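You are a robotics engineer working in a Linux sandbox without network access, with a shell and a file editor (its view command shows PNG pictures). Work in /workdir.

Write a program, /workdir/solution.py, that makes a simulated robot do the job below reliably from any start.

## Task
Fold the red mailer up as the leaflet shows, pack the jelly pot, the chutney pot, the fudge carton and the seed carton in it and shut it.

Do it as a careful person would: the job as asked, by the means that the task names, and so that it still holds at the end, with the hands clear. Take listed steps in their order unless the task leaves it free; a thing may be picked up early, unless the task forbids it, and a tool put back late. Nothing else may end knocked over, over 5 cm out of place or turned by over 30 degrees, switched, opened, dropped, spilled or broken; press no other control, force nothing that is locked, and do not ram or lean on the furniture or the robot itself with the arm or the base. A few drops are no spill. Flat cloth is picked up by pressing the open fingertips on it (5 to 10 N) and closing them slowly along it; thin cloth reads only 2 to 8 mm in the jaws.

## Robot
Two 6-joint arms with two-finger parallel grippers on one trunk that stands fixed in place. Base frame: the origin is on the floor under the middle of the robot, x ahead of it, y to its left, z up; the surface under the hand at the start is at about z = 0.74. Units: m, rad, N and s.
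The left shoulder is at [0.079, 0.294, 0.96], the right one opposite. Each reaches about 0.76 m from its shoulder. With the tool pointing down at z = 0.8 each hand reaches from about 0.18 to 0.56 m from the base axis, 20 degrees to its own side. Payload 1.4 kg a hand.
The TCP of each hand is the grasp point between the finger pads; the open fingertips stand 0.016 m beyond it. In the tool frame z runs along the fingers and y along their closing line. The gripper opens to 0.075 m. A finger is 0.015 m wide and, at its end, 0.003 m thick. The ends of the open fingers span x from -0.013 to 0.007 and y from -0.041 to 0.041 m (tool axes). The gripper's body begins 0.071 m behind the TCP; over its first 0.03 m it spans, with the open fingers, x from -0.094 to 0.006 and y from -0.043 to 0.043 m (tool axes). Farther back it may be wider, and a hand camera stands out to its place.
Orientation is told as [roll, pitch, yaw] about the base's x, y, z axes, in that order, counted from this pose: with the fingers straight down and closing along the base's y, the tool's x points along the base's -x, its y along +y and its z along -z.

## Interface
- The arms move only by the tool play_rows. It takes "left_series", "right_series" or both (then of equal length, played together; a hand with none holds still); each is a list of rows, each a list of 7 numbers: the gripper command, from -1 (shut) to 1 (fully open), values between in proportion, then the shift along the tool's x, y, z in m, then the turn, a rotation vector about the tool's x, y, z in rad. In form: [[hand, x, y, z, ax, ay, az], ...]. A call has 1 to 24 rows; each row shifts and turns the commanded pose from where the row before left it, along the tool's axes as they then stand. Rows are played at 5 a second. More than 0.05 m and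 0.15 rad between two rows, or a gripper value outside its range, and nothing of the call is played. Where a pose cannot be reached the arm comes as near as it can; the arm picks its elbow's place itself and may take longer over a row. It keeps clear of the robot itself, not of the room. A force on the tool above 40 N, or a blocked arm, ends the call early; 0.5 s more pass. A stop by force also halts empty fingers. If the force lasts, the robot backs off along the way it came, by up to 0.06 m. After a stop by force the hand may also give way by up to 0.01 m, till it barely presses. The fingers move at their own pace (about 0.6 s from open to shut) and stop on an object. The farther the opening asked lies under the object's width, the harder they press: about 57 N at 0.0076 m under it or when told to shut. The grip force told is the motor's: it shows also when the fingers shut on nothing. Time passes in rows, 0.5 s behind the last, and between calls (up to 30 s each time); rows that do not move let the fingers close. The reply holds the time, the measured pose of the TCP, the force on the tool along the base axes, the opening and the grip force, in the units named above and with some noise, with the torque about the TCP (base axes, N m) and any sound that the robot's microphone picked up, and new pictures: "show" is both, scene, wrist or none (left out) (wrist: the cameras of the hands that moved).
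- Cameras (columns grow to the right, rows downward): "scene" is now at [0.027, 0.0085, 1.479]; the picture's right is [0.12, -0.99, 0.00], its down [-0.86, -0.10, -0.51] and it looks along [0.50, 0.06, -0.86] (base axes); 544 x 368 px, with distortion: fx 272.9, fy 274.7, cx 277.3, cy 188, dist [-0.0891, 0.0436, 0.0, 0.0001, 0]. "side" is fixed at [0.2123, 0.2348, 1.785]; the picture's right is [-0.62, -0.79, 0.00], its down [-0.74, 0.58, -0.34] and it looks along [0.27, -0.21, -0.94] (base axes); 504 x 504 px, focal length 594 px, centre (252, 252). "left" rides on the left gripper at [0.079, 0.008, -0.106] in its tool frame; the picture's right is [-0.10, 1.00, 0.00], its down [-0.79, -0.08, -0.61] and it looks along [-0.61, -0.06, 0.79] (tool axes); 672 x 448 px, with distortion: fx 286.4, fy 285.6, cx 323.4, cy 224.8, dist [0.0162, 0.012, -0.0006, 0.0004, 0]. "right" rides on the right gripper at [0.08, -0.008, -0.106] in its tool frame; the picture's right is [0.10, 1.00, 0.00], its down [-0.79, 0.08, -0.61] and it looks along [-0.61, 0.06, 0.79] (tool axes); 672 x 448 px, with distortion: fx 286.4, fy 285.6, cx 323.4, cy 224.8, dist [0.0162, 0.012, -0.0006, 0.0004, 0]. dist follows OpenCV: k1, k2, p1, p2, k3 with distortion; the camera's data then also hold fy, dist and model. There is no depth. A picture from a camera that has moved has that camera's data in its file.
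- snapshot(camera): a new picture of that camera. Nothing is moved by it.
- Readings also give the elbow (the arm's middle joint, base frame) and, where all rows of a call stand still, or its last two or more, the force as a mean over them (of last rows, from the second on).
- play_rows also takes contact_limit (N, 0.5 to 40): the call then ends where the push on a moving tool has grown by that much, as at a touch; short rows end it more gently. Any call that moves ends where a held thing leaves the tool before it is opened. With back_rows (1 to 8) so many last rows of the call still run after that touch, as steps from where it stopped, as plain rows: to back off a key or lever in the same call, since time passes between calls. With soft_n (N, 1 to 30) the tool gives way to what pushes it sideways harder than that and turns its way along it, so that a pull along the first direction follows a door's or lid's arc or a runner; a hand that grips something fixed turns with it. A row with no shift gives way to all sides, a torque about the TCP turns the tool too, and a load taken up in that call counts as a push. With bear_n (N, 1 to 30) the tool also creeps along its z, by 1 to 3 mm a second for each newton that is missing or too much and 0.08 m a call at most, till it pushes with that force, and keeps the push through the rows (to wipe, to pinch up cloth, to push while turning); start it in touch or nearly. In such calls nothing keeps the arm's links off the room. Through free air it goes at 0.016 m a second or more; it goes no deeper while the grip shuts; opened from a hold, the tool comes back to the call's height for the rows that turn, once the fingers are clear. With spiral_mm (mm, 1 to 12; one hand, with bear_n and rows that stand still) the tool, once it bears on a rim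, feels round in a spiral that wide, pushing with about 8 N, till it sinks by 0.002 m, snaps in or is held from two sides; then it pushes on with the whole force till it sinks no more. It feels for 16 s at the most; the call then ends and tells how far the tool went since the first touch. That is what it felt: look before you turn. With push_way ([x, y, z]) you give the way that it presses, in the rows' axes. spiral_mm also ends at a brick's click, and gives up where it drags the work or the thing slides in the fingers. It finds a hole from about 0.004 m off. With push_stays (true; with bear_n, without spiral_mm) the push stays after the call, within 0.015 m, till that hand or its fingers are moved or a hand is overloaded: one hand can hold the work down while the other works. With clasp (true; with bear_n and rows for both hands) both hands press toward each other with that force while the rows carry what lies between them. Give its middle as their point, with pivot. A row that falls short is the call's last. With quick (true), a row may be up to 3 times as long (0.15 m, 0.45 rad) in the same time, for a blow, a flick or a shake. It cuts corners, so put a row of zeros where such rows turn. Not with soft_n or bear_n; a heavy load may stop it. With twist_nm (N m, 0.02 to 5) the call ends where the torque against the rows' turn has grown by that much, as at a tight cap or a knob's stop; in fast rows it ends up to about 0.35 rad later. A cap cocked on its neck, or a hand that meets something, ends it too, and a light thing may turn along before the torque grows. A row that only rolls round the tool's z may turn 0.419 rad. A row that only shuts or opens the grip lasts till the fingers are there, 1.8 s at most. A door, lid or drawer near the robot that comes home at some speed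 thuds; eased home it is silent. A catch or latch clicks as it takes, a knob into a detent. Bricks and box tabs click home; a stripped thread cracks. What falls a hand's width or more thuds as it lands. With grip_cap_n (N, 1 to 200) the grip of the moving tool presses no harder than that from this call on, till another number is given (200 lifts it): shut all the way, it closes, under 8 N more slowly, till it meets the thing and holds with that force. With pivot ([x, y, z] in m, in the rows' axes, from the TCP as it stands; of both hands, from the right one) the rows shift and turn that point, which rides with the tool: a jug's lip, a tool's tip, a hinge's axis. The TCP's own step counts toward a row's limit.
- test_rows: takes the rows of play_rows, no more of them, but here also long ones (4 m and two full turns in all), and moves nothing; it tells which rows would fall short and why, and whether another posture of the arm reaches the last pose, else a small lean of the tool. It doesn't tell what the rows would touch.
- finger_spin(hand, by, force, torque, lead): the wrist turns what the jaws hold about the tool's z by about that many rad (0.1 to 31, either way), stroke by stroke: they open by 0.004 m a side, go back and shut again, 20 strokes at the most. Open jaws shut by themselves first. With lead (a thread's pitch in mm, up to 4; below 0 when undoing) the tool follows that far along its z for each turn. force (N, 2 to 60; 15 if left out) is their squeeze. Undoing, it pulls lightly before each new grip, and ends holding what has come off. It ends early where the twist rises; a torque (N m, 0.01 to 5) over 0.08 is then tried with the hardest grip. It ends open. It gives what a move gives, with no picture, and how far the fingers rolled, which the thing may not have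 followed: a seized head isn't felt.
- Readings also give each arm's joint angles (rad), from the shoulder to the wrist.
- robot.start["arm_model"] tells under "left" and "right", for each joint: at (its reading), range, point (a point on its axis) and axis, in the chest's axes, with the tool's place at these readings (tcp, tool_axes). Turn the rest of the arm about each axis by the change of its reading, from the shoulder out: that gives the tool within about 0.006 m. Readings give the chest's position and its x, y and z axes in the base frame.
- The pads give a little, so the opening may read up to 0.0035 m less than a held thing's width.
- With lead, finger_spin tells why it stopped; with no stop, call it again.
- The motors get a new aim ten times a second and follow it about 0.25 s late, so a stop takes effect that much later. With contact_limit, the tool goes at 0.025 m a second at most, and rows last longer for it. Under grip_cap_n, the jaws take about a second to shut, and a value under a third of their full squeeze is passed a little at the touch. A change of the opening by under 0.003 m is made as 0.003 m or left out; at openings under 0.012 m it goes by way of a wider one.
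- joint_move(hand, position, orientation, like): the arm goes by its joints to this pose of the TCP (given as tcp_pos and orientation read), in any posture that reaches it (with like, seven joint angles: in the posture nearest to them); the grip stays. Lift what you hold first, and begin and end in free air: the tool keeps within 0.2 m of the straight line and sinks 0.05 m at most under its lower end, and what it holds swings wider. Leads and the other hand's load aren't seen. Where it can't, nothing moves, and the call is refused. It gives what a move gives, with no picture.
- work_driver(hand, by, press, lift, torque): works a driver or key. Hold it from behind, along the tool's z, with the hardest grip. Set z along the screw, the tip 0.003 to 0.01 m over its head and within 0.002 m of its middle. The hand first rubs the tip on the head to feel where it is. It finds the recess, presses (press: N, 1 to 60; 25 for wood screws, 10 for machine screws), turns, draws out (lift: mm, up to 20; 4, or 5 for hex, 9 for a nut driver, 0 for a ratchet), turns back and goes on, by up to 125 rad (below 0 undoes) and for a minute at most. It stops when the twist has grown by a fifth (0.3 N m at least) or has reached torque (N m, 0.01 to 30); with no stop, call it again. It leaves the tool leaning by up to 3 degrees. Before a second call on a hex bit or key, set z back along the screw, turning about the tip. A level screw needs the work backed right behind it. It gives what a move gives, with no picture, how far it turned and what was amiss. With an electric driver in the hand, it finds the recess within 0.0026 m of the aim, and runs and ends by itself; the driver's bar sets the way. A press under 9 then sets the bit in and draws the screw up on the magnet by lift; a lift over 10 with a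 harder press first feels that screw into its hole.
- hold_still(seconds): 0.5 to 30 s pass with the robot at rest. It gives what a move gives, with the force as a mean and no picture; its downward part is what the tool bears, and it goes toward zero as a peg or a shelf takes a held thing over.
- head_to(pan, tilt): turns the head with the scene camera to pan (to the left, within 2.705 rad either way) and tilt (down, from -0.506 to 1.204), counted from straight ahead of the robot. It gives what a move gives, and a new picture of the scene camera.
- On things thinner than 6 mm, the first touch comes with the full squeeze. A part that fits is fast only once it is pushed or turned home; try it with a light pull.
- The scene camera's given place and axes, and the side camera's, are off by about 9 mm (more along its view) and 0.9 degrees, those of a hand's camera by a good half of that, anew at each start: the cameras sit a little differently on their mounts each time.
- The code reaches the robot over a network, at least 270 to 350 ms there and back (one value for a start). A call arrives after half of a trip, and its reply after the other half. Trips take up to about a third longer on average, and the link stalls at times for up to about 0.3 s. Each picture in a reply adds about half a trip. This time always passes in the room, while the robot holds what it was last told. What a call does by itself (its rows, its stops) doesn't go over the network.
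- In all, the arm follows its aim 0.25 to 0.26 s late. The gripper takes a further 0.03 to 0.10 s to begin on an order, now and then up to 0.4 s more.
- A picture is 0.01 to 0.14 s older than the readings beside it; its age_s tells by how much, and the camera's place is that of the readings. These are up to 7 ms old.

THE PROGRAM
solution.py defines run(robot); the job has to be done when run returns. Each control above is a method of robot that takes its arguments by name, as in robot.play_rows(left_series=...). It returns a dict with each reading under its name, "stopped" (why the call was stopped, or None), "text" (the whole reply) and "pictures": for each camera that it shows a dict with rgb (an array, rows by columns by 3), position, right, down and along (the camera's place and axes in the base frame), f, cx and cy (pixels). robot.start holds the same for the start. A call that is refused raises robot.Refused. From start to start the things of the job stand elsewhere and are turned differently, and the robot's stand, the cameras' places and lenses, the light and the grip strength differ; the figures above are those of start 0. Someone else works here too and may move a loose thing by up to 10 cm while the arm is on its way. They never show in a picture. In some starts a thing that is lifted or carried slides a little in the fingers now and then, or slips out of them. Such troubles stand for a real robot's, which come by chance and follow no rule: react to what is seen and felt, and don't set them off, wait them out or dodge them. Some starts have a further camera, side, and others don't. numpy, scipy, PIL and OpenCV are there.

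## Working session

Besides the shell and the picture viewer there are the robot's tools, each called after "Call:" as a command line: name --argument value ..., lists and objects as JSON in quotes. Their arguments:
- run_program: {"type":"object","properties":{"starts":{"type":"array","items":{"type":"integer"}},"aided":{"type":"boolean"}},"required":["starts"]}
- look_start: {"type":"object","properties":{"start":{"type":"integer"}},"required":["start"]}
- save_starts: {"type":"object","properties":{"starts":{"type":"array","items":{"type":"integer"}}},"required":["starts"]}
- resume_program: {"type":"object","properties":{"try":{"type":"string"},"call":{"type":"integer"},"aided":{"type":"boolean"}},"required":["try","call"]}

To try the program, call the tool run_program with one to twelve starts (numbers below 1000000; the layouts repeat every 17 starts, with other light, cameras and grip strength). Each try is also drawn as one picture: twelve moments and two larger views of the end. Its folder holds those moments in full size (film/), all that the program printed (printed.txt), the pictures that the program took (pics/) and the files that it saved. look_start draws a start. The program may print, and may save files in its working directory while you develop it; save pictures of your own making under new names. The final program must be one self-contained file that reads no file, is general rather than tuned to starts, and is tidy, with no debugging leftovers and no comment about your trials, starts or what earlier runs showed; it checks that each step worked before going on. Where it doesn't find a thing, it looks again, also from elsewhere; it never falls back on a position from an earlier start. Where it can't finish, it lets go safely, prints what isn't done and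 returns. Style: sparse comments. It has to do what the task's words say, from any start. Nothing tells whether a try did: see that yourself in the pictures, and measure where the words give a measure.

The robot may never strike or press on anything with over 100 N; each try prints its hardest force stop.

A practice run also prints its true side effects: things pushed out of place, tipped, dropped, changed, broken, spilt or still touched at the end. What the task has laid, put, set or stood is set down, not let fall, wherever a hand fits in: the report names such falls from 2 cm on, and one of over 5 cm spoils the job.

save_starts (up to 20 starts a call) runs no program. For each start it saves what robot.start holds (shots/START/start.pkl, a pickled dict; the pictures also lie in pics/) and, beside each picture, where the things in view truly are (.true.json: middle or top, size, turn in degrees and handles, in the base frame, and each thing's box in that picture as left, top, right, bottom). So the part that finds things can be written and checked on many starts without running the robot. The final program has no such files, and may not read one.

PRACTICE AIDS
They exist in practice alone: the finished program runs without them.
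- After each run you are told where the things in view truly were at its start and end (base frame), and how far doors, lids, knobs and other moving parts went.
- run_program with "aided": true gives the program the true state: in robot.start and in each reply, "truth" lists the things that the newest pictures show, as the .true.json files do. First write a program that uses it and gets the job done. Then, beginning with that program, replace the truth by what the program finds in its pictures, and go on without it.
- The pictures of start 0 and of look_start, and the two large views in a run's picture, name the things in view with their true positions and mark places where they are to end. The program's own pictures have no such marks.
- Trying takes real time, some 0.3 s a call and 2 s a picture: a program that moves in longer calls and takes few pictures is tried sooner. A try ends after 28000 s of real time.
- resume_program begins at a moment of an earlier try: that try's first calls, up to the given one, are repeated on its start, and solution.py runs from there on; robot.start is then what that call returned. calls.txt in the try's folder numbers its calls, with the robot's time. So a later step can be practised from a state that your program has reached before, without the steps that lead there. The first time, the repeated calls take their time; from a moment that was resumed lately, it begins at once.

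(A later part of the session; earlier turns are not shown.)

View /workdir/tmp/a.png

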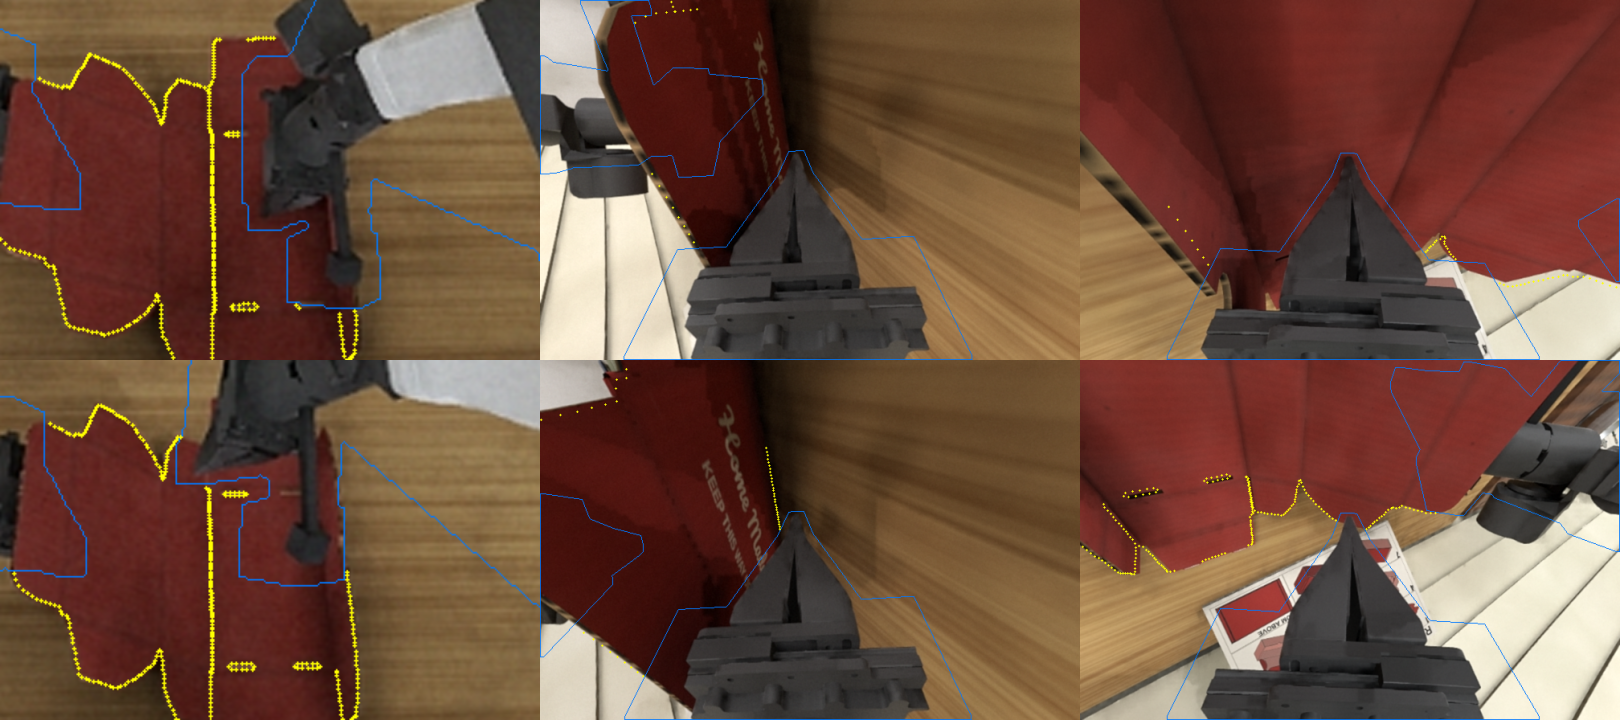

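```bash
cd /workdir && ls && wc -l src/*.py && cat mk2.sh && cat exp/y2.py
```

```text
__pycache__
cal.py
cal2.py
dev.py
exp
geo.py
lg
mk.sh
mk2.sh
mont.py
pics
rect.py
runs
shots
solution.py
src
src_v1
src_v2a
start0
t1.py
t2.py
t3.py
tips.py
tmp
  121 src/debug.py
   84 src/drag.py
  176 src/fold.py
  140 src/goods.py
  144 src/job.py
  109 src/kin.py
   95 src/lid.py
  124 src/model.py
  144 src/motion.py
   38 src/pack.py
  125 src/plan.py
  120 src/scene.py
  286 src/track.py
  201 src/walls.py
   84 src/xlib.py
 1991 total
#!/bin/bash
cd /workdir/src; cat kin.py model.py track.py scene.py motion.py plan.py job.py goods.py drag.py fold.py walls.py pack.py lid.py debug.py ../"$1" > ../solution.py; cd ..; python3 -m py_compile solution.py


class T(Truthful, Closing): pass
RESUME, UPTO = None, None
def run(robot):
    j = begin(T, robot, RESUME); L, R = 'left', 'right'
    def cal(): j.calibrate(); j.robot.set_gauge(j.box)
    def seq(*fs): return lambda: [f(*a) for f, *a in fs]
    def wings(h): j.until(lambda: j.box.ang['wing' + side_of(h)[1]] > 85, lambda: j.wing(h), 'wing')
    stages(j, [('cal', cal), ('room', j.make_room), ('drag', j.drag), ('ends', j.end_walls), ('turn', j.turn),
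               ('earsR', seq((j.hold_front, L), (j.ears, R), (j.unpinch, L))), ('earsL', seq((j.aside, L), (j.hold_front, R), (j.ears, L))),
               ('sideL', seq((j.side_wall, L), (j.unpinch, R), (j.aside, R))), ('sideR', seq((j.hold_side, L), (j.side_wall, R), (j.unpinch, L))),
               ('pack', j.pack_all), ('wingR', seq((j.hold_tuck, L), (wings, R), (j.let_tuck_go, L), (j.aside, L), (j.look,))),
               ('wingL', seq((j.hold_tuck, R), (wings, L))), ('tuck', seq((j.hold_front, L), (j.turn_tuck, R), (j.unpinch, L), (j.look,))),
               ('shut', seq((j.shut, R), (j.aside,), (j.look,))), ('end', lambda: 0)], UPTO)
```

```bash
cd /workdir && cat src/kin.py src/model.py src/motion.py
```

```text
import re

import numpy as np
import cv2
from scipy.spatial.transform import Rotation as Rot

R0 = np.diag([-1., 1., -1.])
SIDE = {'left': 1., 'right': -1.}
Q_LO = np.array([-2.583, -1.536, 0.035, -1.536, 0.035, -2.059])
Q_HI = np.array([3.019, 2.059, 3.054, 1.536, 3.107, 2.059])
# What the calibration finds: each camera's shift and turn on its mount, then its arm's errors (see fk).
OFF = {camera: np.zeros(18) for camera in ('left', 'right', 'scene', 'side')}
AS_TOLD = np.zeros(18)


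def vec(*a):
    return np.array(a, float)


TABLE = .74
U, V, UP = np.eye(3)


def unit(v):
    v = np.asarray(v, float)
    return v / np.linalg.norm(v)


def rotv(v):
    return cv2.Rodrigues(np.asarray(v, float))[0]


def logr(R):
    return Rot.from_matrix(R).as_rotvec()


def rx(deg):
    return rotv([np.radians(deg), 0, 0])


def ry(deg):
    return rotv([0, np.radians(deg), 0])


def rz(deg):
    return rotv([0, 0, np.radians(deg)])


def wrap(a, half=np.pi):
    return (a + half) % (2 * half) - half


def arm_errors(hand, off):
    """The true joint angles less their readings, and the turn and shift of the whole arm."""
    off = OFF[hand] if off is None else off
    foot, R = vec(.06, .3 * SIDE[hand], .96), rotv(off[15:])
    return off[6:12], R, foot - R @ foot + off[12:15]


def fk(hand, q, links=False, off=None):
    """The TCP pose for joint angles (one set or many), and on request each joint's place and axis."""
    s, (zero, R, t), out = SIDE[hand], arm_errors(hand, off), []
    pts = [(.06, .3 * s, .96), (.08, .3 * s, .96), (.08, .3 * s, 1.224), (.325, .3 * s, 1.284),
           (.399, .3 * s, 1.284), (.399, .3 * s, 1.284)]
    axes = [(0, 0, -s), (0, 1, 0), (0, 1, 0), (0, 1, 0), (0, 0, s), (-s, 0, 0)]
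    for p, (x, y, z), d in zip(np.array(pts), axes, (q + zero - [0, 0, np.pi / 2, 0, np.pi / 2, 0]).T):
        K, at = np.array([[0, -z, y], [z, 0, -x], [-y, x, 0]]), R @ p + t
        R = R @ (np.eye(3) + np.sin(d)[..., None, None] * K + (1 - np.cos(d))[..., None, None] * (K @ K))
        t = at - R @ p
        out.append((R @ p + t, R @ vec(x, y, z)))
    pose = R @ vec(.5653, .3 * s, 1.24) + t, R @ np.array([[0, 0, 1.], [0, 1, 0], [-1, 0, 0]])
    return (*pose, out) if links else pose


def ik(hand, p, R, off=None):
    """Joint angles for a TCP pose and the least room left to a joint's end (rad, below 0: out of reach)."""
    s, (zero, A, t) = SIDE[hand], arm_errors(hand, off)
    p, R = A.T @ (p - t), A.T @ R
    w = p + R @ vec(-.044, 0, -.1663) - vec(.06, .3 * s, .96)
    az = np.arctan2(w[1], w[0])
    T = rotv([0, 0, -az]) @ R
    z = T[:, 2]
    side = np.arcsin(np.clip(z[1], -1, 1))
    pitch = np.arctan2(-z[2], z[0])
    X = rotv([0, 0, -side]) @ rotv([0, -pitch, 0]) @ T[:, 1]
    roll = np.arctan2(X[2], X[1])
    r, h = np.hypot(w[0], w[1]) - .02 - .074 * np.cos(pitch), w[2] + .074 * np.sin(pitch)
    a, b, d = .264, np.hypot(.245, .06), np.hypot(r, h)
    over = max(0., d - (a + b))
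    d = min(d, a + b - 1e-9)
    q2 = np.arctan2(r, h) - np.arccos(np.clip((a * a + d * d - b * b) / (2 * a * d), -1, 1))
    q3 = np.pi - np.arccos(np.clip((a * a + b * b - d * d) / (2 * a * b), -1, 1)) + np.arctan2(.06, .245)
    q = vec(-s * az, q2, q3, pitch - q2 - q3 + np.pi / 2, np.pi / 2 + s * side, -s * roll) - zero
    room = min((q - Q_LO).min(), (Q_HI - q).min(), q[2] - .45 - 10 * over)
    return q, room


def jacobian(hand, q, point):
    links = fk(hand, q, True)[2]
    return np.array([np.r_[np.cross(a, point - o), a] for o, a in links]).T


KP = vec(80, 80, 80, 10, 10, 10)


def loaded(hand, p, R, point, force):
    """The command under which the soft arm stands at p, R while its point pushes with that force."""
    q = ik(hand, p, R)[0]
    return fk(hand, q + jacobian(hand, q, point)[:3].T @ force / KP)


# The mailer. Its frame: u to the right, v toward the lid, w up from the table.
CARD = .003


def _mirror(half):
    return half + [(-u, v) for u, v in reversed(half)]


def _panels():
    notch = [(10.5 * np.sin(a), -116.5 + 10.5 * np.cos(a)) for a in np.radians([15, 45, 70, 90])]
    corner = [(62 + 25 * np.cos(a), 259.5 + 25 * np.sin(a)) for a in np.radians([0, 22, 45, 68, 90])]
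    ear = [(100, 62.5), (149, 62.5), (154, 66), (154, 99.5), (128.5, 113.5), (100, 115.5)]
    out = {'base': (None, (0, 59), (-1, 0), _mirror([(103, -59), (103, 59)])),
           'front': ('base', (0, -59), (-1, 0), _mirror(notch + [(100, -116.5), (100, -59)])),
           'back': ('base', (0, 59), (1, 0), _mirror([(100, 59), (100, 117.2)])),
           'lid': ('back', (0, 117.2), (1, 0), _mirror([(92, 117.2), (92, 232)])),
           'tuck': ('lid', (0, 232), (1, 0), _mirror([(87, 232)] + corner))}
    for s, n in ((1, 'R'), (-1, 'L')):
        for name, parent, at, poly in (
                ('fear', 'front', 100, [(u, -v) for u, v in ear]),
                ('bear', 'back', 100, ear),
                ('outer', 'base', 103, [(103, -60.5), (161.2, -60.5), (161.2, 60.5), (103, 60.5)]),
                ('top', 'outer' + n, 161.2, [(161.2, -56.5), (168, -56.5), (168, 56.5), (161.2, 56.5)]),
                ('inner', 'top' + n, 168, [(168, -56), (222.5, -53.5), (222.5, 53.5), (168, 56)]),
                ('wing', 'lid', 92, [(92, 119.5), (102, 123), (112, 131), (122, 142), (133, 157), (140, 170),
                                     (140, 208), (92, 225)])):
            out[name + n] = (parent, (s * at, 0), (0, -s), [(s * u, v) for u, v in poly])
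    table = {}
    for name, (parent, at, axis, poly) in out.items():
        poly = np.array(poly, float) / 1000
        if cv2.contourArea(poly.astype(np.float32), True) < 0:
            poly = poly[::-1]
        table[name] = (parent, vec(at[0] / 1000, at[1] / 1000, CARD / 2), vec(*axis, 0), poly)
    return table


PANELS = _panels()
NAMES = list(PANELS)
SLOTS = [np.array([(s * .093, t * .019), (s * .098, t * .019), (s * .098, t * .043), (s * .093, t * .043)])
         for s in (1, -1) for t in (1, -1)]


def frames(ang):
    """Each panel's turn and shift from the flat blank, for hinge angles in degrees; the base can tip backward."""
    out = {}
    for name, (parent, at, axis, _) in PANELS.items():
        R, t = out.get(parent, (np.eye(3), np.zeros(3)))
        J = rotv(axis * np.radians(ang.get(name, 0.)))
        out[name] = (R @ J, t + R @ (at - J @ at))
    return out


def inside(poly, pts):
    a, b = poly, np.roll(poly, -1, 0)
    x, y = pts[:, :1], pts[:, 1:2]
    cross = ((a[:, 1] > y) != (b[:, 1] > y)) & (
        x < a[:, 0] + (y - a[:, 1]) * (b[:, 0] - a[:, 0]) / (b[:, 1] - a[:, 1] + 1e-12))
    return cross.sum(1) % 2 == 1


def _edges(step=.004):
    """Points on the panels' edges: panel, the panel whose hinge it is (0 at a cut), place, outward normal."""
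    rows = []
    loops = [(k, PANELS[n][3], 1) for k, n in enumerate(NAMES)]
    loops += [(0, p if cv2.contourArea(p.astype(np.float32), True) > 0 else p[::-1], -1) for p in SLOTS]
    for k, poly, sign in loops:
        for a, b in zip(poly, np.roll(poly, -1, 0)):
            size = np.linalg.norm(b - a)
            n = max(1, int(size / step))
            out = sign * vec(b[1] - a[1], a[0] - b[0]) / size
            for p in a + np.outer((np.arange(n) + .5) / n, b - a):
                across = [max(k, i) for i, name in enumerate(NAMES) if i != k and inside(PANELS[name][3], (p + .0007 * out)[None])[0]]
                if not (abs(p[0]) > .22 and .017 < abs(p[1]) < .045):
                    rows.append((k, max(across, default=0), *p, 0, *out, 0))
    rows = np.array(rows)
    return rows[:, 0].astype(int), rows[:, 1].astype(int), rows[:, 2:5], rows[:, 5:]


EDGE_PANEL, EDGE_HINGE, EDGE_AT, EDGE_OUT = _edges()


def carried_by(hinges):
    """Which panels turn with these hinges."""
    out = {}
    for name, (parent, *_) in PANELS.items():
        out[name] = name in hinges or out.get(parent, False)
    return np.array(list(out.values()))


def first_hit(F, eye, pts, own):
    """How far along the line from the eye to each point (1: at it) another panel than its own is met."""
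    hit = np.full(len(pts), np.inf)
    for k, name in enumerate(NAMES):
        R, t = F[name]
        e, P = R.T @ (eye - t), (pts - t) @ R
        f = (np.clip(e[2], .0002, CARD - .0002) - e[2]) / (P[:, 2] - e[2] + 1e-12)
        at, poly = e[:2] + f[:, None] * (P[:, :2] - e[:2]), PANELS[name][3]
        near = np.flatnonzero((f > 0) & (f < hit) & (own != k) & (at > poly.min(0)).all(1) & (at < poly.max(0)).all(1))
        if len(near):
            near = near[inside(poly, at[near])]
            hit[near] = f[near]
    return hit


class Mailer:
    def __init__(self, o, yaw, ang=None):
        self.o, self.yaw, self.ang = np.array(o, float), float(yaw), {**dict.fromkeys(NAMES, 0.), **(ang or {})}
        self.R = rz(self.yaw)

    def moved(self, x=0., y=0., yaw=0., **hinges):
        return Mailer(self.o + (x, y, 0), self.yaw + yaw, {k: a + hinges.get(k, 0.) for k, a in self.ang.items()})

    def world(self, pts):
        return self.o + np.asarray(pts, float) @ self.R.T

    def local(self, pts):
        return (np.asarray(pts, float) - self.o) @ self.R


def place(F, panel, flat):
    R, t = np.array([F[n][0] for n in NAMES]), np.array([F[n][1] for n in NAMES])
    return np.einsum('nij,nj->ni', R[panel], flat) + t[panel]


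TIP = vec(0, 0, .016)
OPEN = .075
PLAY = np.radians([.18, .04, .03, .03, .05, .07])
LEAD = np.radians([.17, .6, .4, .28, .37, .3]) + PLAY


def sd(deg):
    return np.sin(np.radians(deg))


def cd(deg):
    return np.cos(np.radians(deg))


def tool(tip, along, camera, at=TIP):
    """The TCP pose that puts the hand's point `at` on tip, with the fingers along and the camera toward camera."""
    z = unit(along)
    x = unit(camera - z * (z @ camera))
    R = np.c_[x, np.cross(z, x), z]
    return tip - R @ at, R


class Trouble(Exception):
    pass


class Arms:
    """Plays ways, lists of (position, axes) or (position, axes, opening), leading each joint by its friction."""

    def __init__(self, robot):
        self.robot, self.now, self.clicks = robot, robot.start, 0
        self.aim, self.sent, self.lead = {}, {}, {}
        for hand in SIDE:
            self.anew(hand)
        self.gap = {h: min(OPEN, self.opening(h)) for h in SIDE}

    def anew(self, hand):
        self.lead[hand] = np.zeros(6)
        self.aim[hand], self.sent[hand] = self.pose(hand), self.reading(hand)

    def note(self, reply):
        self.now = reply
        self.clicks += str(reply.get('heard')).count('click')

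    def reading(self, hand):
        return (np.array(self.now[hand + '_tcp_pos'], float),
                Rot.from_euler('xyz', self.now[hand + '_orientation']).as_matrix() @ R0)

    def joints(self, hand):
        return ik(hand, *self.reading(hand), off=AS_TOLD)[0] - PLAY * self.lead[hand] / LEAD

    def pose(self, hand):
        return fk(hand, self.joints(hand))

    def point(self, hand, at=TIP):
        p, R = self.pose(hand)
        return p + R @ at

    def opening(self, hand):
        return self.now[hand + '_finger_gap']

    def _steps(self, ways, step, turn):
        at = {h: (*self.aim[h], self.gap[h]) for h in ways}
        out = {h: [] for h in ways}
        for k in range(max(len(w) for w in ways.values())):
            to = {h: (*w[min(k, len(w) - 1)], at[h][2])[:3] for h, w in ways.items()}
            spin = {h: logr(at[h][1].T @ to[h][1]) for h in ways}
            n = max(max(np.linalg.norm(to[h][0] - at[h][0]) / step, np.linalg.norm(spin[h]) / turn) for h in ways)
            n = max(1, int(np.ceil(n - 1e-6)))
            for h in ways:
                (p, R, _), (p1, R1, gap) = at[h], to[h]
                a, b = p + R @ TIP, p1 + R1 @ TIP
                for f in np.arange(1, n + 1) / n:
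                    Rf = R @ rotv(spin[h] * f)
                    out[h].append((a + (b - a) * f - Rf @ TIP, Rf, gap))
            at = to
        return out

    def _row(self, hand, p, R, gap):
        q = ik(hand, p, R)[0]
        self.lead[hand] = np.clip(self.lead[hand] + np.clip(2 * (q - ik(hand, *self.aim[hand])[0]), -LEAD, LEAD), -LEAD, LEAD)
        (p0, A), (p1, B) = self.sent[hand], fk(hand, q + self.lead[hand], off=AS_TOLD)
        shift, spin = [v * min(1, most / (np.linalg.norm(v) + 1e-9)) for v, most in ((A.T @ (p1 - p0), .049), (logr(A.T @ B), .148))]
        self.aim[hand], self.gap[hand], self.sent[hand] = (p, R), gap, (p0 + A @ shift, A @ rotv(spin))
        return [float(a) for a in (np.clip(2 * gap / OPEN - 1, -1, 1), *shift, *spin)]

    def play(self, ways, step=.033, turn=.125, carrying=False, **options):
        """True if every row was played."""
        steps, k = self._steps(ways, step, turn), 0
        while k < len(next(iter(steps.values()))):
            series = {h + '_series': [self._row(h, *r) for r in rows[k:k + 24]] for h, rows in steps.items()}
            self.note(self.robot.play_rows(**series, **options))
            k += 24
            if self.now['stopped'] or 'out of reach' in self.now['text']:
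                for h in ways:
                    self.anew(h)
                slip = re.search(r'in row (\d+)[^:]*: the held thing left', self.now['text'])
                if carrying or not slip:
                    return False
                k += int(slip[1]) - 25
        return True

    def settle(self, *hands, within=.002, **options):
        """Makes up, in free air, for what the hands stand off their aims."""
        for _ in range(2):
            off = {h: self.aim[h] for h in hands
                   if np.linalg.norm(self.aim[h][0] + self.aim[h][1] @ TIP - self.point(h)) > within}
            if not off:
                return
            for h in off:
                self.aim[h], self.sent[h] = self.pose(h), fk(h, self.joints(h) + self.lead[h], off=AS_TOLD)
            self.play({h: [to, to] for h, to in off.items()}, **options)

    def move(self, hand, *way, **options):
        return self.play({hand: list(way)}, **options)

    def swing(self, hand, *corners):
        """A way through sets of joint angles, along which the joints turn evenly."""
        q0, way = ik(hand, *self.aim[hand])[0], []
        for q1 in corners:
            Q = np.linspace(q0, q1, 9)
            p, R = fk(hand, Q)
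            steps = np.linalg.norm(np.diff(p, axis=0), axis=1) / .031, [np.linalg.norm(logr(A.T @ B)) / .12 for A, B in zip(R, R[1:])]
            way += list(zip(*fk(hand, np.linspace(q0, q1, int(8 * np.max(steps)) + 2)[1:]))) + [fk(hand, q1)]
            q0 = q1
        return way

    def raised(self, hand, by):
        p, R = self.pose(hand)
        return p + UP * by, R

    def lacking(self, hand, tip):
        """The force that would bring the fingertips from where they are to tip."""
        J = jacobian(hand, self.joints(hand), self.point(hand))[:3]
        return np.linalg.solve(J / KP @ J.T + np.eye(3) / 1500, tip - self.point(hand))

    def push(self, hand):
        """The force that the fingertips put on things, from how far the joints lag."""
        q = self.joints(hand)
        trust = 1 / vec(.45, 1.2, .6, .07, .07, .05)
        J = jacobian(hand, q, self.point(hand))[:3].T * trust[:, None]
        return np.linalg.lstsq(J, KP * (ik(hand, *self.sent[hand], off=AS_TOLD)[0] - self.lead[hand] - q) * trust, rcond=None)[0]
```

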